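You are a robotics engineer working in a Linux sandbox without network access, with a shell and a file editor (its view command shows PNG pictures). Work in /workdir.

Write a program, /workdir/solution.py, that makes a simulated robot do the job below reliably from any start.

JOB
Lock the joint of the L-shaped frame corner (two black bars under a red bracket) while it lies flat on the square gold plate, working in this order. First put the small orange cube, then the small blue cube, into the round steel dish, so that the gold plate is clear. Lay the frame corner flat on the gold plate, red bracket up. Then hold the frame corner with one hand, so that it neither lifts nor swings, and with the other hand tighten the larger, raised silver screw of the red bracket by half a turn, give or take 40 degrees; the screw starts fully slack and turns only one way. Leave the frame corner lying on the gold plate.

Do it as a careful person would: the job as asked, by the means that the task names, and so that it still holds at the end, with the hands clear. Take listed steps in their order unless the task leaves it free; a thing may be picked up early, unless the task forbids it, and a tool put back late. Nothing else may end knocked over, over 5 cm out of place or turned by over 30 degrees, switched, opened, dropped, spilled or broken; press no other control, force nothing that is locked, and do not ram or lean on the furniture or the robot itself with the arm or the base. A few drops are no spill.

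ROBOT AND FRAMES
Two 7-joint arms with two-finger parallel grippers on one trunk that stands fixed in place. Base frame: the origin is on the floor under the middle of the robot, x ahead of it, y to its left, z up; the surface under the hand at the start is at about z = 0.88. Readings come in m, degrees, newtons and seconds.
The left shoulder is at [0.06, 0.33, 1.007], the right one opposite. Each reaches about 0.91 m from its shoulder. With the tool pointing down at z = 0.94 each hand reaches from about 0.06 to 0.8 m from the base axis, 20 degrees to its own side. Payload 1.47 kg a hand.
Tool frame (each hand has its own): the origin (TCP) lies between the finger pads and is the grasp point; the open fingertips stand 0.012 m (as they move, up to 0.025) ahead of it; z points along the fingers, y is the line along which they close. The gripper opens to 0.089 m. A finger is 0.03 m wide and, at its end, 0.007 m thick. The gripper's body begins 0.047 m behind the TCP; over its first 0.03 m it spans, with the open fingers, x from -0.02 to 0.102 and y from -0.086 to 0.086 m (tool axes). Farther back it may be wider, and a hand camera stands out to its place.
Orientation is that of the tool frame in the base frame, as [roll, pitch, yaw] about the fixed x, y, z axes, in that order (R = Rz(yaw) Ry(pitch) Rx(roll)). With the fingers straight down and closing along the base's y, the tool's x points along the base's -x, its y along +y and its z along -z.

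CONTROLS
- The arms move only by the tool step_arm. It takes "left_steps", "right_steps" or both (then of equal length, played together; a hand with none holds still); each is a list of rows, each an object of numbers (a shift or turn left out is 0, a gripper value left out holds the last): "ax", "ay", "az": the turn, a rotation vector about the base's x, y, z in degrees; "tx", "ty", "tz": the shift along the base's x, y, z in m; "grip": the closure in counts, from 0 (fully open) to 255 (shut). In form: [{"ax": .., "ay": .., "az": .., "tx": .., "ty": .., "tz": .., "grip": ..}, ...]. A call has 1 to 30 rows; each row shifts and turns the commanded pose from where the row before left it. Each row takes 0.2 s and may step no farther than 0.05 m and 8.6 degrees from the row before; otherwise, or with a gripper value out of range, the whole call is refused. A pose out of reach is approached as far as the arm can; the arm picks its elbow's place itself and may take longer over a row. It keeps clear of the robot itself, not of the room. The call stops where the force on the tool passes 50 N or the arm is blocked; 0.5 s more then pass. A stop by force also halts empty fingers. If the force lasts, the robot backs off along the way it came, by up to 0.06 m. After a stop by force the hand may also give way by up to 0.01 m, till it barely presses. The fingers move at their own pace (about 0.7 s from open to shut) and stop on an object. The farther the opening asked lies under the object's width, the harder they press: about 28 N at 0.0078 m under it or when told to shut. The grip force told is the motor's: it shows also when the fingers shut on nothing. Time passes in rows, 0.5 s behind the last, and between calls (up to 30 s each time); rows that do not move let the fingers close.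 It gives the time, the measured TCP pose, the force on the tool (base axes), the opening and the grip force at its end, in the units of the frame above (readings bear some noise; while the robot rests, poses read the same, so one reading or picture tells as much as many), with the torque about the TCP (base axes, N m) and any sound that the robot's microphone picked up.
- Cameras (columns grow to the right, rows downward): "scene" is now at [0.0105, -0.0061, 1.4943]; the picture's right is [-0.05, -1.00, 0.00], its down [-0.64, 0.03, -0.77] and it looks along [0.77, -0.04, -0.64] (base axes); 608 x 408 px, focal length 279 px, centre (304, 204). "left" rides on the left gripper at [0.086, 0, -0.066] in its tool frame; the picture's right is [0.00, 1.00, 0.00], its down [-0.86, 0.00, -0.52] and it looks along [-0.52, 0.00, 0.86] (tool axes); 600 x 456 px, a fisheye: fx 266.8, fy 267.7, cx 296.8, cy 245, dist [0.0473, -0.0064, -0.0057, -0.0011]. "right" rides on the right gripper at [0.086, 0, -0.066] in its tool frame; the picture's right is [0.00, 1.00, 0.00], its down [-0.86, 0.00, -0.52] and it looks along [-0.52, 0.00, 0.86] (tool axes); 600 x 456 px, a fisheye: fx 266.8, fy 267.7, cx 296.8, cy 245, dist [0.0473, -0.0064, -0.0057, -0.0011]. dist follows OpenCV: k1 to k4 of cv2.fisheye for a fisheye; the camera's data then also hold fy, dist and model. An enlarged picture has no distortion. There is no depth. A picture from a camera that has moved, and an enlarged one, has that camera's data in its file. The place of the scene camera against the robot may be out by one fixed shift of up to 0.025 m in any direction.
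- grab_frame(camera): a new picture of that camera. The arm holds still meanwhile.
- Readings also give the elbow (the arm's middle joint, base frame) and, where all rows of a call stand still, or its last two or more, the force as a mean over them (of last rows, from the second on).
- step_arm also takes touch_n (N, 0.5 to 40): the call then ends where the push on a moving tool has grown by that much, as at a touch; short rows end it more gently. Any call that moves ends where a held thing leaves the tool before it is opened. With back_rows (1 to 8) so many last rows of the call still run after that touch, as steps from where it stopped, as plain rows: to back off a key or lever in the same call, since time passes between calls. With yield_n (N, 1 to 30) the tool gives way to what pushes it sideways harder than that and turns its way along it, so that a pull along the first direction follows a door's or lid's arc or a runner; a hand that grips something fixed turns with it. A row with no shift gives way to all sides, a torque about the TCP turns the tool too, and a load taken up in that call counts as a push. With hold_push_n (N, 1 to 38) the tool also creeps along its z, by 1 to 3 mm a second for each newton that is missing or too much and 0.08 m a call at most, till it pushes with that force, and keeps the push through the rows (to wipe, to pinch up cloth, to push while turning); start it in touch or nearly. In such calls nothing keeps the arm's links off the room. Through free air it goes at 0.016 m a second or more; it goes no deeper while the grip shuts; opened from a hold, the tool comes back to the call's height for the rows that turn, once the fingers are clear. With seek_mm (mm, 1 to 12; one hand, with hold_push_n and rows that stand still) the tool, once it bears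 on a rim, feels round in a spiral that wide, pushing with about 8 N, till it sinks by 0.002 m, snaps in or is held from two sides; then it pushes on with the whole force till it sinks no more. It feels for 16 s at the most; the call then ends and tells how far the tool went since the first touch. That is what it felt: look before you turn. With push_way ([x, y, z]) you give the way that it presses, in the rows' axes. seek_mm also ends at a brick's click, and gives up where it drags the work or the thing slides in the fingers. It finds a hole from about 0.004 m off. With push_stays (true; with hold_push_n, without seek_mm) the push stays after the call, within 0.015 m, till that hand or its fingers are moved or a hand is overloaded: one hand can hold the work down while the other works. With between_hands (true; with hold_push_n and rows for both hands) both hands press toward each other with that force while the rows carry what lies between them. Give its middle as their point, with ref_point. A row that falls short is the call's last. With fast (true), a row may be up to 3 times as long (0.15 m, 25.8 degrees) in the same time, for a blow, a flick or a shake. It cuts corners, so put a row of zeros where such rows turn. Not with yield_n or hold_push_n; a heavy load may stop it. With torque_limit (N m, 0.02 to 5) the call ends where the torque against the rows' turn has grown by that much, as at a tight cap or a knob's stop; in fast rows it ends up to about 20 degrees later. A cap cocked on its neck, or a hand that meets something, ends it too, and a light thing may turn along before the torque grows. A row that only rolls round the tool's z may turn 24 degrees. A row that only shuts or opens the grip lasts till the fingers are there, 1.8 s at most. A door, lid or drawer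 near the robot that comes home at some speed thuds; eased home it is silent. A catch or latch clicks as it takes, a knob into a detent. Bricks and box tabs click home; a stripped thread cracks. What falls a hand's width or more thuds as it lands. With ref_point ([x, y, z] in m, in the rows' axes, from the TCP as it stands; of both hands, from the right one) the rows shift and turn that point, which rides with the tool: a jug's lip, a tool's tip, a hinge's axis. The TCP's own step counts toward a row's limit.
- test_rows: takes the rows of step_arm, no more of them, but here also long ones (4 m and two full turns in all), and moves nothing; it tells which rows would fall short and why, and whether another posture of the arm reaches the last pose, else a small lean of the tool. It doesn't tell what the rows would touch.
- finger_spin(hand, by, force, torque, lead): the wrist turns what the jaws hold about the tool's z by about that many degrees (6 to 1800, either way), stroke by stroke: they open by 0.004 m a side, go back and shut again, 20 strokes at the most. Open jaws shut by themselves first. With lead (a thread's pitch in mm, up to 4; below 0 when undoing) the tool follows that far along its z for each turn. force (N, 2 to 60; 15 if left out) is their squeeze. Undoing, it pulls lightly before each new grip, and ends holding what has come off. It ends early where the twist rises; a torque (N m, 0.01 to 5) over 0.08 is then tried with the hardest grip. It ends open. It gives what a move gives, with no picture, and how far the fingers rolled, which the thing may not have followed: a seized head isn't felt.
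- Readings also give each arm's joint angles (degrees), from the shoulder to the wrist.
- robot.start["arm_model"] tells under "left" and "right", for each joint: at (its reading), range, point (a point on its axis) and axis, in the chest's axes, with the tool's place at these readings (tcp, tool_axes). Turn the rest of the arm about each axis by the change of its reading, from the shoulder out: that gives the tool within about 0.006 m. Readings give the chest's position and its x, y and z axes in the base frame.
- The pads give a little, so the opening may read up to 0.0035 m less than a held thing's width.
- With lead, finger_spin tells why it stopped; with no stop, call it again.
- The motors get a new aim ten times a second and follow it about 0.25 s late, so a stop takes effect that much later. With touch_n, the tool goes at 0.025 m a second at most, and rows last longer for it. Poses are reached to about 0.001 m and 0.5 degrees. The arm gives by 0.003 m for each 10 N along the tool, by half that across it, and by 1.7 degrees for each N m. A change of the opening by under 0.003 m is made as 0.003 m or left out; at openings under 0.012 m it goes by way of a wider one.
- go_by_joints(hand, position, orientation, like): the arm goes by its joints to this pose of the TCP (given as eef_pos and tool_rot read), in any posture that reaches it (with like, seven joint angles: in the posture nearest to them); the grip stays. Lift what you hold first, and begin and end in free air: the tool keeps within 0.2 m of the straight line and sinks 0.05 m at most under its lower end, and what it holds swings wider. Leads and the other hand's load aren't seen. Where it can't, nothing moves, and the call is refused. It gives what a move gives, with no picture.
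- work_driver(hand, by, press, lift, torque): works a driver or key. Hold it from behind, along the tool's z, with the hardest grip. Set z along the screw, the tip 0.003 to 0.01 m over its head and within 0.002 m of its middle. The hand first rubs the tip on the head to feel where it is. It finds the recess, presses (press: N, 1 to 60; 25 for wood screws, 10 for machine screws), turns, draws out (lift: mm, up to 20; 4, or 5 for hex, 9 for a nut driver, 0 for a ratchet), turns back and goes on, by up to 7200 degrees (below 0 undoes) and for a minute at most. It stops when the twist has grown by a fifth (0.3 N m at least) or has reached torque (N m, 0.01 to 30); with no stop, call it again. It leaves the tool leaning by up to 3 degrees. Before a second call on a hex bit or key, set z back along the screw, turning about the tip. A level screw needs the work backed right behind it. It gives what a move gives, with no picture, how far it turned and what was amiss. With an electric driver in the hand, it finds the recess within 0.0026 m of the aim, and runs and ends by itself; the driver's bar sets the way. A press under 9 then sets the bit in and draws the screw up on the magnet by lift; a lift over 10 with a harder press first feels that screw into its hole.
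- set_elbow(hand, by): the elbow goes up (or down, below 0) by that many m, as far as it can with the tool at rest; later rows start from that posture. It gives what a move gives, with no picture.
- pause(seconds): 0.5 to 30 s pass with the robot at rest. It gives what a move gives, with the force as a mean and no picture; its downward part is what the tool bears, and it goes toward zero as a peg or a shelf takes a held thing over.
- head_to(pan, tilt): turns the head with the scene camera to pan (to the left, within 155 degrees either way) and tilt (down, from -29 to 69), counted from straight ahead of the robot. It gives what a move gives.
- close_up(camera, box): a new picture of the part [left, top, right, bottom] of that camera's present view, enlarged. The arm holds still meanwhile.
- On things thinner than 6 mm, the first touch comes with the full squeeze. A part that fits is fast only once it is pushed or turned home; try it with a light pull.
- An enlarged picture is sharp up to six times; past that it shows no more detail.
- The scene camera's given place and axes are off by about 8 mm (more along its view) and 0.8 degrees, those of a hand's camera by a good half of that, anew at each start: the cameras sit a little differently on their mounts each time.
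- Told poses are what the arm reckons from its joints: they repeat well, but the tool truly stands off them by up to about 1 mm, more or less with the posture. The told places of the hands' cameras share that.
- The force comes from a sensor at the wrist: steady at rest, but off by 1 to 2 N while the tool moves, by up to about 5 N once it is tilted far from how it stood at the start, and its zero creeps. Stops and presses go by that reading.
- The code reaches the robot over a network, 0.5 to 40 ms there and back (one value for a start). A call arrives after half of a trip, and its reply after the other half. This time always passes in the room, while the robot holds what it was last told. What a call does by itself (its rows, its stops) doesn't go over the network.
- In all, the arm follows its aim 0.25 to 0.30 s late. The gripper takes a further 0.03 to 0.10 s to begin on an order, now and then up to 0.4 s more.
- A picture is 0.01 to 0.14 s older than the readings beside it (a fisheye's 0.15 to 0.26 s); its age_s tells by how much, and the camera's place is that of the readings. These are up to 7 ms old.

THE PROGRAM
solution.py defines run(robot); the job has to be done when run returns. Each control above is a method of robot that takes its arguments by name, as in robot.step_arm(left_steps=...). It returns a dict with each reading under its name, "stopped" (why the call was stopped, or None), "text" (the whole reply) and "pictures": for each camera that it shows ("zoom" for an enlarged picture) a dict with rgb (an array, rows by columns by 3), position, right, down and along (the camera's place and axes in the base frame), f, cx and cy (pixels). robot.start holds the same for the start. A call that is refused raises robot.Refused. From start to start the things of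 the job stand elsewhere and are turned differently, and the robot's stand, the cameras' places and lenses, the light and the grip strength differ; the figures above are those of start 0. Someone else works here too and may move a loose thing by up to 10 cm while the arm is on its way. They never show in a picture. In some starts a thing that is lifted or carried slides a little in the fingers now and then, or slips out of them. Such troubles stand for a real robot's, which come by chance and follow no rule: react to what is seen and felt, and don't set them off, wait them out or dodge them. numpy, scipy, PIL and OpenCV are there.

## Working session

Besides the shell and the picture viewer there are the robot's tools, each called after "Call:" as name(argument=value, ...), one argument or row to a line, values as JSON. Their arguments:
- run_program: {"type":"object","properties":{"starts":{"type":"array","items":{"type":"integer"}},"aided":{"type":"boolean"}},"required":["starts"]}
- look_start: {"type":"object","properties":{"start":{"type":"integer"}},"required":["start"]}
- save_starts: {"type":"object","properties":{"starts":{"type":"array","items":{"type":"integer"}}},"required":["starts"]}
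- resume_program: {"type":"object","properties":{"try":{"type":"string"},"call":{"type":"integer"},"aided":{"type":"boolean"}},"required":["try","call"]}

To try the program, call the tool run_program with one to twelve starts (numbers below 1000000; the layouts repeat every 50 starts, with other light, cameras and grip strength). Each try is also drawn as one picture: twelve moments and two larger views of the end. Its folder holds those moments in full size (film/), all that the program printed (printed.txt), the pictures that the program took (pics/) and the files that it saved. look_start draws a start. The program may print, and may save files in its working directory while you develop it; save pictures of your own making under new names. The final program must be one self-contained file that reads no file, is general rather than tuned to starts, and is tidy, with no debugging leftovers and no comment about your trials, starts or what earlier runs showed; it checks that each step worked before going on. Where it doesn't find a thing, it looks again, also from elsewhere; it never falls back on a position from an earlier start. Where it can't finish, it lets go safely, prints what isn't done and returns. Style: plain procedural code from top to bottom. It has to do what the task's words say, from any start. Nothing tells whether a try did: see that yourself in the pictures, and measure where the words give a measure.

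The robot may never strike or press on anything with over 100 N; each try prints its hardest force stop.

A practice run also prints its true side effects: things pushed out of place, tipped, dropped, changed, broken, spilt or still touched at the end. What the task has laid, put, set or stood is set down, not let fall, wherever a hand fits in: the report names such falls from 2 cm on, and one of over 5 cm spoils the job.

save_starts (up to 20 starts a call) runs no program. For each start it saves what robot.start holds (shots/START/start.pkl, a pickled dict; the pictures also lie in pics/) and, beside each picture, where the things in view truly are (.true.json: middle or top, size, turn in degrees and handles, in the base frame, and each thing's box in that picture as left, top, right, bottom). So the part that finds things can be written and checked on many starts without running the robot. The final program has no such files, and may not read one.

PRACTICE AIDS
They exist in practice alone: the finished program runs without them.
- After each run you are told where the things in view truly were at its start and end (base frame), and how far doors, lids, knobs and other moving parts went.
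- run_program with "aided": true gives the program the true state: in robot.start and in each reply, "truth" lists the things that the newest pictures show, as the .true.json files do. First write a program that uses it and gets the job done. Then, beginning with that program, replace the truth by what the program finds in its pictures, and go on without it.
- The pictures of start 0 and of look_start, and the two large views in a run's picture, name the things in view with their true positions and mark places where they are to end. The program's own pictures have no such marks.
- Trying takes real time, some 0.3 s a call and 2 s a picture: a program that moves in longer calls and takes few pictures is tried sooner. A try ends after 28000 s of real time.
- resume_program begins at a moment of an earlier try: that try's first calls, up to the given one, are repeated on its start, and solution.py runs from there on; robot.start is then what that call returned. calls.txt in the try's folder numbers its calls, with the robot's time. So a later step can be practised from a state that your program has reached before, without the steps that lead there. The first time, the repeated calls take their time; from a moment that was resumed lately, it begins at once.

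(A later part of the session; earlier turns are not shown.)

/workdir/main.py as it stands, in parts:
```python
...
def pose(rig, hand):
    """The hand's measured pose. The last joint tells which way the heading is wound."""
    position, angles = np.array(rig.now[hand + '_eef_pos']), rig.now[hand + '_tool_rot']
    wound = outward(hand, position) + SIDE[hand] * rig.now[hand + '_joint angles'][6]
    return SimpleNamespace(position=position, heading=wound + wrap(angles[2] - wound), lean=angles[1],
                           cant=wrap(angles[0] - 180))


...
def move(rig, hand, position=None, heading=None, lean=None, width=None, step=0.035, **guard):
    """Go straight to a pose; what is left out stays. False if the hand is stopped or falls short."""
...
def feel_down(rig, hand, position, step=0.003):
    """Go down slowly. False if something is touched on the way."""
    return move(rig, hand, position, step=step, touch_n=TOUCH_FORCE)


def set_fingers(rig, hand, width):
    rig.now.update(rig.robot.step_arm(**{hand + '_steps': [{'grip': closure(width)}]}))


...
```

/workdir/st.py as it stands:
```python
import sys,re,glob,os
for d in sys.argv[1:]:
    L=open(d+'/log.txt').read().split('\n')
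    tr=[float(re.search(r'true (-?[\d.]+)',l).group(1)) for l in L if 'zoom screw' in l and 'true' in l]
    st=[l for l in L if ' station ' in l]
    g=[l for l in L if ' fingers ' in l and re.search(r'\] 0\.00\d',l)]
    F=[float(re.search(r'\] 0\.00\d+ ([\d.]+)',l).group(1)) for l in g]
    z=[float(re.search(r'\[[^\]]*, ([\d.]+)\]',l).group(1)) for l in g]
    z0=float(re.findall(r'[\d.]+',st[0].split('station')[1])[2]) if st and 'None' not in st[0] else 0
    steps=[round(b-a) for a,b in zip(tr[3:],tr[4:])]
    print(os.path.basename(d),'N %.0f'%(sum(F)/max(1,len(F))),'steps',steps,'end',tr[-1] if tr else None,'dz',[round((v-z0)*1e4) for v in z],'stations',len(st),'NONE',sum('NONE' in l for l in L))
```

```bash
cd /workdir && ls runs | tail -40; ls runs/030_start13 | head; python3 st.py runs/030_start* runs/021_start* 2>&1 | cut -c1-260; cat start0/pics/000_scene.true.json 2>/dev/null | head -c 3000; ls shots | head -30
```

```text
011_start0
011_start2
011_start7
012_start7
013_start7
014_start7
015_start7
016_start7
017_start7
018_start7
019_start7
020_start7
021_start1
021_start3
021_start4
021_start5
021_start6
021_start7
022_start4
023_start4
024_start4
025_start4
026_start4
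027_start4
028_start4
029_start4
030_start10
030_start11
030_start12
030_start13
030_start14
030_start15
030_start16
030_start17
030_start18
030_start4
030_start8
030_start9
031_start13
032_start13
calls.txt
film
film.png
log.txt
pics
printed.txt
rec.pkl
solution.py
030_start10 N 28 steps [42, 39, 42, 42, 22] end 187.3 dz [5, 4, 4, 0, -1] stations 1 NONE 1
030_start11 N 28 steps [46, 46, 46, 46] end 183.8 dz [-2, -5, 3, -1] stations 1 NONE 1
030_start12 N 28 steps [45, 44, 46, 44] end 179.4 dz [-3, 0, 0, -6] stations 1 NONE 1
030_start13 N 21 steps [1, 1, 1, 1, 1, 1, 1, 1, 0, 1, 0, 0, 1, 1, 0, 1, 0, 1, 1, 1, 0, 0, 0, 0, 1, 1, 1, 1, 1, 0, 0, 0, 0, 0, 0, 0, 0, 0, 0, 1, 0, 1, 1, 1, 1, 1, 0, 1, 1, 0, 0, 0, 0, 1, 0, 1, 1, 0, 1, 0, 1, 1, 1, 0, 0, 0, 1, 0, 1, 1, 1, 0, 0, 0, 1, 1, 0, 0, 1,
030_start14 N 28 steps [42, 43, 45, 44] end 174.7 dz [1, 4, -2, 3] stations 1 NONE 1
030_start15 N 27 steps [44, 44, 45, 45] end 178.4 dz [0, 2, 0, 0] stations 1 NONE 1
030_start16 N 28 steps [46, 45, 46, 46] end 182.1 dz [0, 2, 1, -4] stations 1 NONE 0
030_start17 N 22 steps [18, 13, 18, 27, 17, 26, 26, 28] end 173.4 dz [2, -4, -5, 1, -4, -2, 1, -4] stations 1 NONE 1
030_start18 N 28 steps [45, 45, 46, 46] end 182.7 dz [3, -3, -1, 3] stations 1 NONE 1
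030_start4 N 22 steps [23, 21, 22, 22, 27, 26, 25, 16] end 180.3 dz [1, 1, 1, -3, -3, -2, 0, 2] stations 1 NONE 1
030_start8 N 0 steps [] end None dz [] stations 0 NONE 0
030_start9 N 23 steps [10, 9, 9, 9, 8, 9, 8, 8, 10, 13, 6, 10, 10, 10, 8, 12, 9, 4, 6, 7] end 176.0 dz [0, 3, -2, -2, 1, 3, -1, 3, 2, 0, -3, 2, -1, 1, 6, -4, 4, -4, 1, 4] stations 1 NONE 1
Traceback (most recent call last):
  File "/workdir/st.py", line 3, in <module>
    L=open(d+'/log.txt').read().split('\n')
      ~~~~^^^^^^^^^^^^^^
FileNotFoundError: [Errno 2] No such file or directory: 'runs/021_start1/log.txt'
0
1
10
11
12
13
14
15
16
17
18
19
2
3
4
5
6
7
8
9
```

```bash
cd /workdir && sed -n 325,352p main.py; ls shots/0 shots/0/pics; cat shots/13/pics/*scene.true.json | python3 -m json.tool | head -150
```

```text
    return SimpleNamespace(position=position, heading=wound + wrap(angles[2] - wound), lean=angles[1],
                           cant=wrap(angles[0] - 180))


def closure(width):
    return int(np.clip(255 * (1 - width / FULL_OPEN), 0, 255))


def move(rig, hand, position=None, heading=None, lean=None, width=None, step=0.035, **guard):
    """Go straight to a pose; what is left out stays. False if the hand is stopped or falls short."""
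    start = pose(rig, hand)
    shift = np.zeros(3) if position is None else position - start.position
    goal = np.array([start.heading if heading is None else heading, start.lean if lean is None else lean, 0])
    turn = goal - (start.heading, start.lean, start.cant)
    count = 1 + int(max(np.linalg.norm(shift) / step, np.linalg.norm(turn) / 7))
    rotations = [tool_rotation(*(goal - share * turn)) for share in np.linspace(1, 0, count + 1)]
    twists = [(new * old.inv()).as_rotvec(degrees=True) for old, new in zip(rotations, rotations[1:])]
    rows = [dict(zip(('tx', 'ty', 'tz', 'ax', 'ay', 'az'), np.r_[shift / count, twist].tolist())) for twist in twists]
    if width is not None:
        rows[0]['grip'] = closure(width)
    for first in range(0, count, 30):
        rig.now.update(rig.robot.step_arm(**{hand + '_steps': rows[first:first + 30]}, **guard))
        if rig.now['stopped'] or 'out of reach' in rig.now['text']:
            return False
    return np.linalg.norm(pose(rig, hand).position - start.position - shift) < 0.005


def rise(rig, hand):
shots/0:
pics
start.pkl

shots/0/pics:
000_left.json
000_left.png
000_left.true.json
000_right.json
000_right.png
000_right.true.json
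000_scene.json
000_scene.png
000_scene.true.json
{
    "time_s": 0.0,
    "things": [
        {
            "name": "orange test cube",
            "centre": [
                0.52,
                -0.03,
                0.891
            ],
            "size": [
                0.02,
                0.02,
                0.02
            ],
            "yaw": -90.0,
            "tilt": 0,
            "foot_top_z": [
                0.881,
                0.901
            ],
            "box": [
                321,
                165,
                328,
                174
            ]
        },
        {
            "name": "steel parts dish",
            "centre": [
                0.659,
                -0.069,
                0.901
            ],
            "size": [
                0.15,
                0.146,
                0.042
            ],
            "yaw": 102.0,
            "tilt": 0,
            "foot_top_z": [
                0.88,
                0.922
            ],
            "box": [
                316,
                123,
                358,
                154
            ]
        },
        {
            "name": "blue test cube",
            "centre": [
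                0.48,
                0.03,
                0.891
            ],
            "size": [
                0.02,
                0.02,
                0.02
            ],
            "yaw": -90.0,
            "tilt": 0,
            "foot_top_z": [
                0.881,
                0.901
            ],
            "box": [
                302,
                173,
                309,
                182
            ]
        },
        {
            "name": "frame corner",
            "centre": [
                0.373,
                -0.086,
                0.889
            ],
            "size": [
                0.12,
                0.078,
                0.019
            ],
            "yaw": -83.0,
            "tilt": 0,
            "foot_top_z": [
                0.88,
                0.899
            ],
            "box": [
                321,
                196,
                365,
                220
            ]
        },
        {
            "name": "gold build plate",
            "top": [
                0.5,
                0.0,
                0.881
            ],
            "size": [
                0.11,
                0.11
            ],
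            "yaw": -90.0
        },
        {
            "name": "frame corner screw",
            "centre": [
                0.339,
                -0.068,
                0.902
            ],
            "moves": "turns",
            "axis": [
                0.0,
                0.0,
                -1.0
            ],
            "pivot": [
                0.339,
                -0.068,
                0.9
            ],
            "now": 0.0,
            "shut_open": [
                0.0,
                1440.0
            ]
        },
        {
            "name": "gold build plate",
            "centre": [
                0.5,
                0.0,
                0.881
            ],
            "size": [
                0.122,
                0.122,
```

```bash
cd /workdir && ls runs/030_start13/pics | sed -n 25,50p; sed -n 125,150p runs/030_start13/calls.txt | cut -c1-250
```

```text
042_right.json
042_right.png
045_right.json
045_right.png
049_right.json
049_right.png
052_right.json
052_right.png
056_right.json
056_right.png
065_right.json
065_right.png
074_right.json
074_right.png
077_right.json
077_right.png
080_right.json
080_right.png
084_right.json
084_right.png
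087_right.json
087_right.png
097_right.json
097_right.png
1002_zoom.json
1002_zoom.png
125 215.1 s step_arm
126 218.3 s step_arm
127 220.7 s step_arm
128 225.2 s step_arm
129 227.0 s step_arm
130 228.0 s pause
131 228.0 s close_up
132 231.0 s step_arm
133 232.0 s pause
134 232.1 s close_up
135 233.9 s step_arm
136 234.9 s pause
137 234.9 s close_up
138 236.3 s step_arm
139 240.2 s step_arm
140 240.9 s step_arm
141 241.9 s pause
142 242.0 s close_up
143 242.8 s step_arm
144 243.8 s step_arm
145 244.7 s step_arm
146 245.7 s step_arm
147 246.7 s pause
148 246.7 s close_up
149 248.7 s step_arm
150 249.7 s step_arm
```

```bash
cd /workdir && python3 -c "
from PIL import Image
ims=[Image.open('runs/030_start13/pics/%s_zoom.png'%n) for n in ('131','142','148','1002')]
print([i.size for i in ims])
W=sum(i.size[0] for i in ims); m=Image.new('RGB',(W,ims[0].size[1]))
x=0
for i in ims: m.paste(i,(x,0)); x+=i.size[0]
m.thumbnail((1800,900)); m.save('/tmp/m.png')
"
```

```text
Traceback (most recent call last):
  File "<string>", line 3, in <module>
    ims=[Image.open('runs/030_start13/pics/%s_zoom.png'%n) for n in ('131','142','148','1002')]
         ~~~~~~~~~~^^^^^^^^^^^^^^^^^^^^^^^^^^^^^^^^^^^^^^^
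FileNotFoundError: [Errno 2] No such file or directory: 'runs/030_start13/pics/131_zoom.png'
```

View /tmp/m.png

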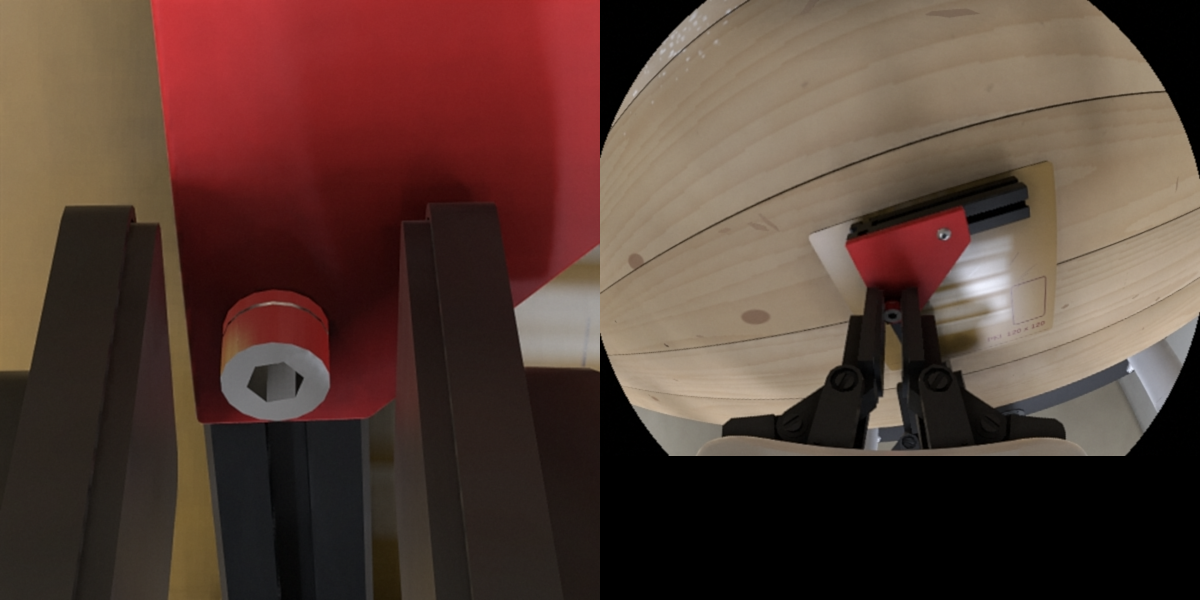

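View /workdir/start0/pics/000_scene.png

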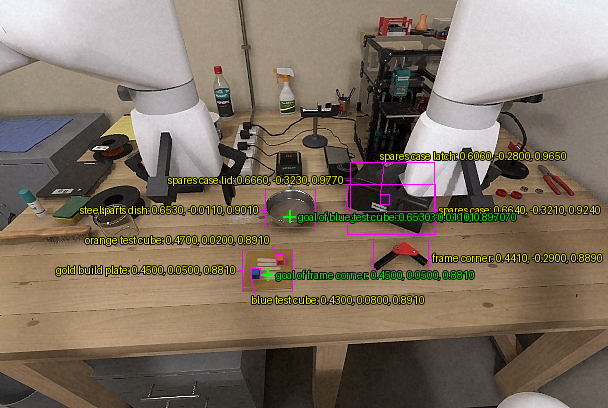

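```bash
cd /workdir && cat > exp3.py <<'EOF'

def run(robot):
    rig = SimpleNamespace(robot=robot, now=dict(robot.start), at={}, mount={}, turned=0)
    rig.now.update(robot.pause(seconds=0.5))
    def ang():
        r=robot.grab_frame(camera='right')
        return [t['now'] for t in r['truth'] if t['name']=='frame corner screw'][0]
    def st(rows,**kw): rig.now.update(robot.step_arm(right_steps=rows, **kw))
    def shut(): set_fingers(rig,'right',0)
    station=np.array([0.5251,0.0297,0.9262])
    def go(p,h):
        move(rig,'right',p,h,0); move(rig,'right',(p+pose(rig,'right').position)/2,h,0)
    a=ang()
    print('start',a,rig.now['right_eef_pos'],rig.now['right_gripper_width'])
    for name,rows,w in (('impact0',[dict(az=-24,grip=255),dict(az=-24),dict(az=-24)],0.018),
                      ('impact1',[dict(az=-24),dict(az=-24,grip=255),dict(az=-24),dict(az=-24)],0.018),
                      ('impact1wide',[dict(az=-24),dict(az=-24,grip=255),dict(az=-24),dict(az=-24)],0.03)):
        out=[]
        for k in range(2):
            set_fingers(rig,'right',w)
            go(station,48)
            st(rows)
            f=rig.now['right_grasp_force']
            set_fingers(rig,'right',0.018)
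            b=ang(); out.append('%.1f %s'%(b-a,f)); a=b
        print(name,out)
    up=station+(0,0,0.009)
    for w,push in ((0,38),(0.005,38),(0.007,38)):
        go(up,24)
        set_fingers(rig,'right',w)
        feel_down(rig,'right',station,0.001)
        print('touch',rig.now['right_eef_pos'],rig.now['right_gripper_width'],rig.now['right_wrist_force'])
        st([{}]*10,hold_push_n=push)
        print('push',rig.now['right_eef_pos'],rig.now['right_gripper_width'],rig.now['right_wrist_force'])
        st([dict(az=-24),dict(az=-24)],hold_push_n=push)
        print('rolled',rig.now['right_eef_pos'],rig.now['right_tool_rot'],rig.now['right_gripper_width'],rig.now['right_wrist_force'],rig.now['right_torque'],rig.now['text'][:400])
        st([dict(tz=0.006)]*3)
        set_fingers(rig,'right',0.018)
        b=ang(); print('top',w,push,'%.1f'%(b-a),rig.now['right_eef_pos']); a=b
EOF
cat main.py exp3.py > solution.py
```

```text
(no output)
```

Call:
resume_program(
  try="030_start13",
  call=142,
  aided=true,
)

```text
start 13: the program ran to its end; ended at 325 s after 65 calls; force stops 0; side effects: frame corner is still touched; picture: runs/033_start13/film.png
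truly, at the start (base frame, m): orange test cube middle [0.52, -0.03, 0.891], turned -90.0 degrees; steel parts dish middle [0.659, -0.069, 0.901], turned 102.0 degrees; blue test cube middle [0.48, 0.03, 0.891], turned -90.0 degrees; frame corner middle [0.373, -0.086, 0.889], turned -83.0 degrees; gold build plate top [0.5, 0.0, 0.881], turned -90.0 degrees; frame corner screw middle [0.339, -0.068, 0.902], turned to 0.0 degrees (shut 0.0, open 1440.0); gold build plate middle [0.5, 0.0, 0.881], turned -90.0 degrees; spares case latch middle [0.656, -0.33, 0.965], slid to 0.0 (shut 0.0, open 0.026)
truly, at the end (base frame, m): orange test cube middle [0.683, -0.059, 0.904], turned -67.0 degrees; steel parts dish middle [0.659, -0.069, 0.901], turned 102.0 degrees; blue test cube middle [0.637, -0.08, 0.904], turned -66.0 degrees; frame corner middle [0.503, 0.0, 0.891], turned -179.0 degrees; gold build plate top [0.5, 0.002, 0.881], turned -89.0 degrees; frame corner screw middle [0.525, 0.032, 0.903], turned to 63.3 degrees (shut 0.0, open 1440.0); gold build plate middle [0.5, 0.002, 0.881], turned -89.0 degrees; spares case latch middle [0.656, -0.33, 0.965], slid to 0.0 (shut 0.0, open 0.026); filament dryer cord middle [0.909, 0.091, 0.891]; glass wash jar middle [0.64, 0.42, 0.925], turned -90.0 degrees; filament dryer dial middle [0.854, 0.28, 0.923], turned to 0.0 degrees (shut 0.0, open 180.0); spares case middle [0.714, -0.371, 0.924], turned -125.0 degrees; spares case lid middle [0.716, -0.373, 0.977], turned to -0.0 degrees (shut 0.0, open 96.0)
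truly, parts that move: frame corner screw turns from 0 (shut) to 1440 (open) degrees: 0 at the start, 0 to 63.3 on the way, 63.3 at the end; spares case latch slides from 0 (shut) to 26 (open) mm: 0 at the start, 0 to 0 on the way, 0 at the end; filament dryer dial turns from 0 (shut) to 180 (open) degrees: 0 at the start, 0 to 0 on the way, 0 at the end; spares case lid turns from 0 (shut) to 96 (open) degrees: -0 at the start, -0 to -0 on the way, -0 at the end
start 0.0 [0.5249, 0.0291, 0.9263] 0.0181
impact0 ['0.1 20.6', '0.1 21.0']
impact1 ['0.7 20.8', '1.1 21.0']
impact1wide ['0.7 20.4', '0.6 20.8']
touch [0.5253, 0.03, 0.9313] 0.0 [0.0, -0.3, 1.1]
push [0.5274, 0.0321, 0.9306] 0.0 [-11.6, -8.7, 38.7]
rolled [0.5281, 0.0319, 0.9307] [-178.9, -0.4, -23.5] 0.0 [-9.4, -7.7, 37.3] [-0.1, 0.26, 0.07] time_s: 294.3
left_eef_pos: [0.4481, 0.0322, 0.9118]
left_tool_rot: [-180.0, 35.0, -179.0]
left_wrist_force: [5.7, 1.6, 0.3]
left_torque: [0.09, -0.11, 0.05]
left_gripper_width: 0.0149
left_grasp_force: 21.2
left_joint angles: [71.0, -3.5, -28.2, 138.3, -56.7, 30.2, -89.8]
left_elbow: [0.093, 0.3114, 1.302]
right_eef_pos: [0.5281, 0.0319, 0.9307]
right_tool_rot: [-178.9, -0.4, -23.5]
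right_wrist_f
top 0 38 40.1 [0.5276, 0.0316, 0.9309]
touch [0.5251, 0.0303, 0.9274] 0.0084 [-2.1, 0.9, 2.4]
push [0.5267, 0.0323, 0.9248] 0.0084 [-12.4, -7.2, 38.6]
rolled [0.5334, 0.0287, 0.925] [-179.1, -0.6, -23.6] 0.0092 [-0.8, -6.4, 35.6] [-0.36, 0.44, 0.33] time_s: 310.4
left_eef_pos: [0.4473, 0.0322, 0.9106]
left_tool_rot: [179.9, 34.9, -179.3]
left_wrist_force: [3.6, 1.3, 0.5]
left_torque: [0.11, -0.03, -0.03]
left_gripper_width: 0.0151
left_grasp_force: 21.1
left_joint angles: [71.0, -3.5, -28.1, 138.5, -56.8, 30.0, -89.9]
left_elbow: [0.093, 0.3109, 1.3021]
right_eef_pos: [0.5334, 0.0287, 0.925]
right_tool_rot: [-179.1, -0.6, -23.6]
right_wrist_f
top 0.005 38 0.5 [0.5311, 0.0286, 0.926]
touch [0.5226, 0.0305, 0.9315] 0.0067 [-0.2, -0.6, 1.6]
push [0.5256, 0.032, 0.9305] 0.0089 [-9.6, -9.2, 38.3]
rolled [0.5273, 0.0315, 0.9298] [-178.7, -0.7, -24.0] 0.0111 [-4.4, -8.3, 35.9] [-0.09, 0.15, 0.03] time_s: 321.7
left_eef_pos: [0.4473, 0.0317, 0.9111]
left_tool_rot: [-180.0, 34.8, -178.9]
left_wrist_force: [2.9, 1.1, 0.5]
left_torque: [0.08, -0.28, 0.13]
left_gripper_width: 0.0149
left_grasp_force: 20.6
left_joint angles: [71.0, -3.5, -28.0, 138.3, -56.5, 30.3, -89.8]
left_elbow: [0.093, 0.3111, 1.302]
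right_eef_pos: [0.5273, 0.0315, 0.9298]
right_tool_rot: [-178.7, -0.7, -24.0]
right_wrist_f
top 0.007 38 19.4 [0.5258, 0.0317, 0.9316]
```

```bash
cd /workdir && grep -H station runs/030_start*/log.txt | cut -c1-150; cat > exp3.py <<'EOF'

def run(robot):
    rig = SimpleNamespace(robot=robot, now=dict(robot.start), at={}, mount={}, turned=0)
    rig.now.update(robot.pause(seconds=0.5))
    def ang():
        r=robot.grab_frame(camera='right')
        return [t['now'] for t in r['truth'] if t['name']=='frame corner screw'][0]
    def st(rows,**kw): rig.now.update(robot.step_arm(right_steps=rows, **kw))
    def show(tag): print('  ',tag,np.round((pose(rig,'right').position-station)*1000,1),rig.now['right_tool_rot'],rig.now['right_gripper_width'],rig.now['right_wrist_force'],rig.now['right_torque'],'L',rig.now['left_eef_pos'],rig.now['left_wrist_force'],rig.now['stopped'],rig.now['time_s'])
    station=np.array([0.5251,0.0297,0.9262])
    a=ang()
    up=station+(0,0,0.008)
    move(rig,'right',up)
    for push,comp in ((38,0),(38,0),(38,1),(38,1),(32,1),(32,1),(26,1),(38,1)):
        move(rig,'right',up,24,0)
        set_fingers(rig,'right',0)
        st([{}]*12,hold_push_n=push)
        show('push')
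        if comp:
            s=(station-pose(rig,'right').position+0.00015*np.array(rig.now['right_wrist_force']))/3
            st([dict(tx=s[0],ty=s[1])]*3,hold_push_n=push)
            show('comp')
        st([dict(az=-24),dict(az=-24)],hold_push_n=push)
        show('roll')
        st([dict(tz=0.01)]*3)
        show('lift')
        move(rig,'right',up,width=0.018)
        b=ang(); print('top',push,comp,'%.1f'%(b-a)); a=b
EOF
cat main.py exp3.py > solution.py
```

```text
runs/030_start10/log.txt:168 station [0.4726 0.0848 0.9262] [0.4728, 0.0836, 0.9263]
runs/030_start11/log.txt:140 station [0.5201 0.1311 0.9266] [0.52, 0.1311, 0.9268]
runs/030_start12/log.txt:157 station [0.5234 0.0824 0.9252] [0.5228, 0.0831, 0.9254]
runs/030_start13/log.txt:140 station [0.5252 0.0295 0.9261] [0.525, 0.029, 0.9261]
runs/030_start13/log.txt:353 station [0.5245 0.0294 0.9265] [0.5247, 0.0296, 0.9267]
runs/030_start13/log.txt:566 station [0.5244 0.0292 0.9262] [0.5246, 0.0285, 0.9264]
runs/030_start13/log.txt:779 station [0.5241 0.0288 0.9263] [0.5237, 0.0283, 0.9263]
runs/030_start13/log.txt:992 station [0.5248 0.0281 0.9263] [0.5243, 0.0279, 0.9265]
runs/030_start13/log.txt:1205 station [0.5247 0.0275 0.9262] [0.5251, 0.0267, 0.9263]
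runs/030_start14/log.txt:140 station [0.4715 0.0773 0.9266] [0.4712, 0.0769, 0.9269]
runs/030_start15/log.txt:138 station [0.4711 0.0823 0.926 ] [0.47, 0.0815, 0.9256]
runs/030_start16/log.txt:157 station [0.4244 0.0816 0.9261] [0.4237, 0.0813, 0.9261]
runs/030_start17/log.txt:171 station [0.5216 0.0789 0.9261] [0.5221, 0.0778, 0.9261]
runs/030_start18/log.txt:140 station [0.4739 0.0831 0.9266] [0.4747, 0.0833, 0.9264]
runs/030_start4/log.txt:157 station [0.4703 0.0298 0.9263] [0.4703, 0.0301, 0.9269]
runs/030_start9/log.txt:140 station [0.4742 0.0337 0.9262] [0.4745, 0.0336, 0.9264]
```

Call:
resume_program(
  try="030_start13",
  call=142,
  aided=true,
)

```text
start 13: the program ran to its end; ended at 325 s after 65 calls; force stops 0; side effects: frame corner is still touched; picture: runs/034_start13/film.png
truly, at the start (base frame, m): orange test cube middle [0.52, -0.03, 0.891], turned -90.0 degrees; steel parts dish middle [0.659, -0.069, 0.901], turned 102.0 degrees; blue test cube middle [0.48, 0.03, 0.891], turned -90.0 degrees; frame corner middle [0.373, -0.086, 0.889], turned -83.0 degrees; gold build plate top [0.5, 0.0, 0.881], turned -90.0 degrees; frame corner screw middle [0.339, -0.068, 0.902], turned to 0.0 degrees (shut 0.0, open 1440.0); gold build plate middle [0.5, 0.0, 0.881], turned -90.0 degrees; spares case latch middle [0.656, -0.33, 0.965], slid to 0.0 (shut 0.0, open 0.026)
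truly, at the end (base frame, m): orange test cube middle [0.683, -0.059, 0.904], turned -67.0 degrees; steel parts dish middle [0.659, -0.069, 0.901], turned 102.0 degrees; blue test cube middle [0.637, -0.08, 0.904], turned -66.0 degrees; frame corner middle [0.503, -0.001, 0.891], turned -179.0 degrees; gold build plate top [0.508, 0.008, 0.881], turned -89.0 degrees; frame corner screw middle [0.525, 0.031, 0.903], turned to 354.1 degrees (shut 0.0, open 1440.0); gold build plate middle [0.508, 0.008, 0.881], turned -89.0 degrees; spares case latch middle [0.656, -0.33, 0.965], slid to 0.0 (shut 0.0, open 0.026); filament dryer cord middle [0.909, 0.091, 0.891]; glass wash jar middle [0.64, 0.42, 0.925], turned -90.0 degrees; filament dryer dial middle [0.854, 0.28, 0.923], turned to 0.0 degrees (shut 0.0, open 180.0); spares case middle [0.714, -0.371, 0.924], turned -125.0 degrees; spares case lid middle [0.716, -0.373, 0.977], turned to -0.0 degrees (shut 0.0, open 96.0)
truly, parts that move: frame corner screw turns from 0 (shut) to 1440 (open) degrees: 0 at the start, 0 to 354.1 on the way, 354.1 at the end; spares case latch slides from 0 (shut) to 26 (open) mm: 0 at the start, 0 to 0 on the way, 0 at the end; filament dryer dial turns from 0 (shut) to 180 (open) degrees: 0 at the start, 0 to 0 on the way, 0 at the end; spares case lid turns from 0 (shut) to 96 (open) degrees: -0 at the start, -0 to -0 on the way, -0 at the end
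, 0.0317, 0.9119] [4.6, 1.2, 0.5] None 280.9
   lift [-3.3 -3.6  4.5] [-179.7, 0.2, -23.9] 0.0 [0.8, 0.5, 2.6] [0.07, -0.05, -0.01] L [0.445, 0.0289, 0.9121] [-2.0, -1.5, 0.5] None 282.0
top 38 1 47.6
   push [1.7 1.4 4.4] [-179.9, -0.9, 24.2] 0.0 [-8.1, -5.8, 32.0] [-0.16, 0.23, 0.04] L [0.4475, 0.0313, 0.9119] [3.9, 1.0, 0.3] None 289.3
   comp [1.5 1.4 4.4] [-179.7, -1.6, 24.2] 0.0 [-1.8, -0.3, 28.9] [0.0, 0.03, 0.03] L [0.4476, 0.0314, 0.9119] [3.5, 1.2, 0.4] None 290.4
   roll [0.9 0.9 4.4] [-178.6, -0.4, -24.0] 0.0 [-5.7, -2.8, 32.5] [-0.07, 0.1, 0.07] L [0.4475, 0.0314, 0.9119] [4.1, 0.8, 0.2] None 291.5
   lift [-2.8 -3.3  9.2] [179.9, 0.1, -24.0] 0.0 [-0.2, 0.2, 0.4] [-0.03, -0.04, -0.01] L [0.4457, 0.0295, 0.9122] [-0.9, -0.8, 0.6] None 292.7
top 32 1 43.3
   push [1.4 2.1 4.4] [-179.4, -1.0, 23.9] 0.0 [-10.2, -6.5, 32.2] [-0.15, 0.2, 0.03] L [0.4478, 0.0312, 0.9122] [4.6, 0.6, 0.3] None 299.3
   comp [1.2 2.1 4.4] [-179.3, -1.7, 24.0] 0.0 [-1.7, -0.2, 28.9] [0.02, -0.01, 0.0] L [0.4478, 0.0312, 0.9122] [4.2, 0.7, 0.2] None 300.5
   roll [1.  2.  4.4] [-178.2, -0.7, -23.6] 0.0 [-5.0, -1.7, 33.0] [-0.01, 0.06, 0.07] L [0.4477, 0.0311, 0.9122] [4.3, 0.6, 0.2] None 301.5
   lift [-3.4 -3.7  9.2] [-179.8, 0.1, -23.9] 0.0 [0.0, -0.5, 0.3] [0.06, -0.01, -0.01] L [0.4457, 0.0295, 0.9123] [-0.8, -0.9, 0.4] None 302.9
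top 32 1 46.8
   push [1.8 1.5 4.6] [-179.9, -0.8, 23.8] 0.0 [-5.3, -4.1, 24.0] [-0.04, 0.15, 0.04] L [0.4473, 0.031, 0.9118] [2.9, 1.0, 0.2] None 310.1
   comp [1.6 1.3 4.6] [-179.4, -1.3, 23.8] 0.0 [-2.4, -1.2, 25.1] [0.04, 0.03, -0.01] L [0.4473, 0.031, 0.9118] [2.8, 0.8, 0.3] None 311.3
   roll [0.8 0.4 4.6] [-178.6, -0.6, -23.9] 0.0 [-3.1, -3.0, 26.0] [0.01, 0.0, 0.07] L [0.4473, 0.031, 0.9118] [2.6, 0.9, 0.4] None 312.4
   lift [-3.  -2.7 14. ] [180.0, 0.0, -24.1] 0.0 [-0.3, 0.0, 0.2] [0.0, -0.03, -0.01] L [0.4455, 0.0296, 0.9124] [-0.7, -0.8, 0.1] None 313.7
top 26 1 38.6
   push [2.5 3.  4.3] [-179.6, -1.0, 23.8] 0.0 [-11.4, -8.3, 38.8] [-0.19, 0.28, 0.04] L [0.448, 0.0319, 0.912] [5.1, 1.0, 0.4] None 321.0
   comp [2.2 2.9 4.3] [-179.3, -1.9, 23.9] 0.0 [-2.0, -0.2, 34.7] [0.0, 0.08, 0.04] L [0.448, 0.0319, 0.912] [4.4, 1.0, 0.4] None 322.1
   roll [1.7 1.8 4.2] [-177.7, -0.9, -23.7] 0.0 [-4.0, -1.8, 38.1] [0.05, 0.12, 0.08] L [0.4479, 0.0319, 0.912] [4.8, 0.9, 0.4] None 323.2
   lift [-3.7 -3.6  5. ] [-179.8, -0.1, -24.3] 0.0 [0.1, -0.3, 1.1] [0.06, -0.07, -0.01] L [0.4458, 0.0297, 0.9122] [-1.2, -0.9, 0.1] None 324.5
top 38 1 46.7
```

```bash
cd /workdir && cat > exp3.py <<'EOF'

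def run(robot):
    rig = SimpleNamespace(robot=robot, now=dict(robot.start), at={}, mount={}, turned=0)
    rig.now.update(robot.pause(seconds=0.5))
    def ang():
        r=robot.grab_frame(camera='right')
        print('   ',[t['centre'] for t in r['truth'] if 'centre' in t and t['name'] in ('frame corner','gold build plate')])
        return [t['now'] for t in r['truth'] if t['name']=='frame corner screw'][0]
    def st(rows,**kw): rig.now.update(robot.step_arm(right_steps=rows, **kw))
    def show(tag): print('  ',tag,np.round((pose(rig,'right').position-station)*1000,1),rig.now['right_tool_rot'],rig.now['right_wrist_force'],'L',rig.now['left_eef_pos'][:2],rig.now['stopped'],rig.now['time_s'])
    station=np.array([0.5251,0.0297,0.9262])
    a=ang()
    up=station+(0,0,0.008)
    move(rig,'right',up)
    for push,mode in ((32,'y1'),(32,'y1'),(32,'y3'),(32,'one'),(32,'one')):
        move(rig,'right',up,24,0)
        set_fingers(rig,'right',0)
        try:
            if mode=='one':
                st([{}]*12+[dict(az=-24),dict(az=-24)],hold_push_n=push)
            else:
                st([{}]*12,hold_push_n=push,yield_n=int(mode[1]))
                show('push')
                st([dict(az=-24),dict(az=-24)],hold_push_n=push)
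        except robot.Refused as e:
            print('refused',e); continue
        show('roll')
        st([dict(tz=0.01)]*3)
        show('lift')
        move(rig,'right',up,width=0.018)
        b=ang(); print('top',push,mode,'%.1f'%(b-a)); a=b
EOF
cat main.py exp3.py > solution.py
```

```text
(no output)
```

Call:
resume_program(
  try="030_start13",
  call=142,
  aided=true,
)

```text
start 13: the program ran to its end; ended at 288 s after 36 calls; force stops 0; side effects: frame corner is still touched; picture: runs/035_start13/film.png
truly, at the start (base frame, m): orange test cube middle [0.52, -0.03, 0.891], turned -90.0 degrees; steel parts dish middle [0.659, -0.069, 0.901], turned 102.0 degrees; blue test cube middle [0.48, 0.03, 0.891], turned -90.0 degrees; frame corner middle [0.373, -0.086, 0.889], turned -83.0 degrees; gold build plate top [0.5, 0.0, 0.881], turned -90.0 degrees; frame corner screw middle [0.339, -0.068, 0.902], turned to 0.0 degrees (shut 0.0, open 1440.0); gold build plate middle [0.5, 0.0, 0.881], turned -90.0 degrees; spares case latch middle [0.656, -0.33, 0.965], slid to 0.0 (shut 0.0, open 0.026)
truly, at the end (base frame, m): orange test cube middle [0.683, -0.059, 0.904], turned -67.0 degrees; steel parts dish middle [0.659, -0.069, 0.901], turned 102.0 degrees; blue test cube middle [0.637, -0.08, 0.904], turned -66.0 degrees; frame corner middle [0.503, -0.001, 0.891], turned -179.0 degrees; gold build plate top [0.502, 0.003, 0.881], turned -89.0 degrees; frame corner screw middle [0.525, 0.031, 0.903], turned to 214.8 degrees (shut 0.0, open 1440.0); gold build plate middle [0.502, 0.003, 0.881], turned -89.0 degrees; spares case latch middle [0.656, -0.33, 0.965], slid to 0.0 (shut 0.0, open 0.026); filament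 dryer cord middle [0.909, 0.091, 0.891]; glass wash jar middle [0.64, 0.42, 0.925], turned -90.0 degrees; filament dryer dial middle [0.854, 0.28, 0.923], turned to 0.0 degrees (shut 0.0, open 180.0); spares case middle [0.714, -0.371, 0.924], turned -125.0 degrees; spares case lid middle [0.716, -0.373, 0.977], turned to -0.0 degrees (shut 0.0, open 96.0)
truly, parts that move: frame corner screw turns from 0 (shut) to 1440 (open) degrees: 0 at the start, 0 to 214.8 on the way, 214.8 at the end; spares case latch slides from 0 (shut) to 26 (open) mm: 0 at the start, 0 to 0 on the way, 0 at the end; filament dryer dial turns from 0 (shut) to 180 (open) degrees: 0 at the start, 0 to 0 on the way, 0 at the end; spares case lid turns from 0 (shut) to 96 (open) degrees: -0 at the start, -0 to -0 on the way, -0 at the end
    [[0.503, -0.001, 0.891], [0.5, 0.0, 0.881]]
   push [0.8 0.5 4.4] [-179.2, -1.3, 24.2] [-1.4, -0.5, 31.9] L [0.4464, 0.0304] None 249.1
   roll [ 0.  -0.5  4.5] [-177.9, 0.2, -23.8] [-1.8, -1.8, 31.7] L [0.4464, 0.0304] None 250.1
   lift [-4.6 -4.1  8.8] [-179.6, 1.0, -24.0] [-0.3, -0.6, 0.2] L [0.4458, 0.0297] None 251.3
    [[0.503, -0.001, 0.891], [0.5, 0.0, 0.881]]
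top 32 y1 46.0
   push [1.  0.7 4.3] [-179.6, -0.4, 24.2] [-1.2, 0.4, 31.9] L [0.4464, 0.0303] None 258.5
   roll [ 0.5 -0.3  4.4] [-178.6, 0.7, -23.3] [-1.9, -0.6, 32.5] L [0.4464, 0.0303] None 259.6
   lift [-5.3 -3.7  8. ] [-179.9, 1.2, -23.9] [0.1, -0.4, 0.1] L [0.4458, 0.0298] None 260.7
    [[0.503, -0.001, 0.891], [0.5, 0.0, 0.881]]
top 32 y1 46.0
   push [1.2 1.7 4.5] [-179.7, -1.3, 24.2] [-3.7, -2.6, 32.4] L [0.4467, 0.0307] None 267.9
   roll [0.8 0.9 4.3] [-178.6, -0.2, -23.3] [-4.8, -2.8, 32.7] L [0.4467, 0.0307] None 269.0
   lift [-4.4 -2.5  9. ] [179.8, 0.3, -23.9] [0.0, 0.0, -0.2] L [0.4459, 0.0296] None 270.2
    [[0.503, -0.001, 0.891], [0.5, 0.001, 0.881]]
top 32 y3 47.4
   roll [1.8 2.1 4.5] [-178.8, -0.5, -23.7] [-7.0, -5.5, 31.1] L [0.4476, 0.0316] None 277.6
   lift [-0.9  0.4 10.8] [-179.9, 0.1, -23.8] [-0.2, 0.1, -0.1] L [0.4456, 0.0293] None 278.8
    [[0.503, -0.001, 0.891], [0.501, 0.002, 0.881]]
top 32 one 37.8
   roll [3.  1.5 4.3] [-179.2, -0.4, -24.0] [-9.9, -7.3, 32.7] L [0.4475, 0.0315] None 285.9
   lift [ 0.6 -0.3 10.7] [-179.9, 0.1, -24.0] [-0.2, 0.1, 0.3] L [0.4453, 0.0294] None 287.1
    [[0.503, -0.001, 0.891], [0.502, 0.003, 0.881]]
top 32 one 37.6
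```

```bash
cd /workdir && cat > exp3.py <<'EOF'

def run(robot):
    rig = SimpleNamespace(robot=robot, now=dict(robot.start), at={}, mount={}, turned=0)
    rig.now.update(robot.pause(seconds=0.5))
    def ang():
        r=robot.grab_frame(camera='right')
        return [t['now'] for t in r['truth'] if t['name']=='frame corner screw'][0]
    def st(rows,**kw): rig.now.update(robot.step_arm(right_steps=rows, **kw))
    def show(tag): print('  ',tag,np.round((pose(rig,'right').position-station)*1000,1),rig.now['right_tool_rot'],rig.now['right_wrist_force'],'L',rig.now['left_eef_pos'][:2],rig.now['stopped'],rig.now['time_s'])
    station=np.array([0.5251,0.0297,0.9262])
    a=ang()
    up=station+(0,0,0.008)
    move(rig,'right',up)
    for push,n in ((32,6),(26,6),(38,6),(20,2),(20,6)):
        move(rig,'right',up,24,0,0)
        st([{}]*12,hold_push_n=push,yield_n=1)
        show('push')
        st([dict(az=-47/n)]*n,hold_push_n=push)
        show('roll')
        st([dict(tz=0.01)]*3)
        move(rig,'right',up,width=0.018)
        b=ang(); print('top',push,n,'%.1f'%(b-a)); a=b
    move(rig,'right',up+(0,0,0.04),0,0)
    for tilt in (1,2,3,5,8,12):
        try:
            st([dict(az=23.5*np.cos(np.radians(tilt)),ax=23.5*np.sin(np.radians(tilt)))]); print(tilt,'ok')
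            move(rig,'right',None,0,0)
        except robot.Refused as e: print(tilt,'refused',e)
EOF
cat main.py exp3.py > solution.py
```

```text
(no output)
```

Call:
resume_program(
  try="030_start13",
  call=142,
  aided=true,
)

```text
start 13: the program ran to its end; ended at 303 s after 46 calls; force stops 0; side effects: frame corner is still touched; picture: runs/036_start13/film.png
truly, at the start (base frame, m): orange test cube middle [0.52, -0.03, 0.891], turned -90.0 degrees; steel parts dish middle [0.659, -0.069, 0.901], turned 102.0 degrees; blue test cube middle [0.48, 0.03, 0.891], turned -90.0 degrees; frame corner middle [0.373, -0.086, 0.889], turned -83.0 degrees; gold build plate top [0.5, 0.0, 0.881], turned -90.0 degrees; frame corner screw middle [0.339, -0.068, 0.902], turned to 0.0 degrees (shut 0.0, open 1440.0); gold build plate middle [0.5, 0.0, 0.881], turned -90.0 degrees; spares case latch middle [0.656, -0.33, 0.965], slid to 0.0 (shut 0.0, open 0.026)
truly, at the end (base frame, m): orange test cube middle [0.683, -0.059, 0.904], turned -67.0 degrees; steel parts dish middle [0.659, -0.069, 0.901], turned 102.0 degrees; blue test cube middle [0.637, -0.08, 0.904], turned -66.0 degrees; frame corner middle [0.503, -0.001, 0.891], turned -179.0 degrees; gold build plate top [0.5, 0.0, 0.881], turned -90.0 degrees; frame corner screw middle [0.525, 0.031, 0.903], turned to 185.6 degrees (shut 0.0, open 1440.0); gold build plate middle [0.5, 0.0, 0.881], turned -90.0 degrees; white test cube middle [0.838, -0.06, 0.89], turned -65.0 degrees; spares case latch middle [0.656, -0.33, 0.965], slid to 0.0 (shut 0.0, open 0.026); filament dryer cord middle [0.909, 0.091, 0.891]; glass wash jar middle [0.64, 0.42, 0.925],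 turned -90.0 degrees; filament dryer dial middle [0.854, 0.28, 0.923], turned to 0.0 degrees (shut 0.0, open 180.0); spares case lid middle [0.716, -0.373, 0.977], turned to -0.0 degrees (shut 0.0, open 96.0); spares case middle [0.714, -0.371, 0.924], turned -125.0 degrees
truly, parts that move: frame corner screw turns from 0 (shut) to 1440 (open) degrees: 0 at the start, 0 to 185.6 on the way, 185.6 at the end; spares case latch slides from 0 (shut) to 26 (open) mm: 0 at the start, 0 to 0 on the way, 0 at the end; filament dryer dial turns from 0 (shut) to 180 (open) degrees: 0 at the start, 0 to 0 on the way, 0 at the end; spares case lid turns from 0 (shut) to 96 (open) degrees: -0 at the start, -0 to -0 on the way, -0 at the end
   push [0.9 0.8 4.4] [-179.7, -0.4, 24.1] [-0.8, -0.3, 32.4] L [0.4464, 0.0303] None 248.1
   roll [ 0.2 -0.1  4.4] [-178.7, 0.3, -22.6] [-2.7, -1.9, 33.3] L [0.4463, 0.0303] None 249.9
top 32 6 46.0
   push [0.1 1.1 4.6] [-179.4, -1.4, 23.9] [-1.4, -0.6, 26.0] L [0.4465, 0.0304] None 257.3
   roll [-0.1  0.8  4.6] [-178.4, -0.7, -22.6] [-1.5, -0.5, 26.7] L [0.4464, 0.0304] None 259.1
top 26 6 43.1
   push [0.7 1.5 4.3] [-179.7, -1.2, 24.3] [-1.7, -0.9, 38.3] L [0.4466, 0.0301] None 266.5
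   roll [0.6 0.6 4.3] [-178.3, 0.0, -22.5] [-3.6, -2.0, 39.1] L [0.4465, 0.0302] None 268.3
top 38 6 46.8
   push [0.3 0.1 4.4] [-179.6, -1.1, 23.9] [-0.7, -0.4, 20.0] L [0.4461, 0.0302] None 275.7
   roll [ 0.2 -0.2  4.6] [-179.0, -0.1, -23.1] [-0.8, -0.9, 20.0] L [0.446, 0.0302] None 276.9
top 20 2 30.1
   push [0.9 0.9 4.4] [-179.9, -0.7, 24.0] [0.0, -0.1, 19.7] L [0.4461, 0.0302] None 284.4
   roll [ 1.2 -0.1  4.7] [-179.4, -0.3, -22.7] [-2.6, -2.0, 21.2] L [0.4461, 0.0302] None 286.1
top 20 6 19.6
1 ok
2 ok
3 ok
5 ok
8 ok
12 ok
```

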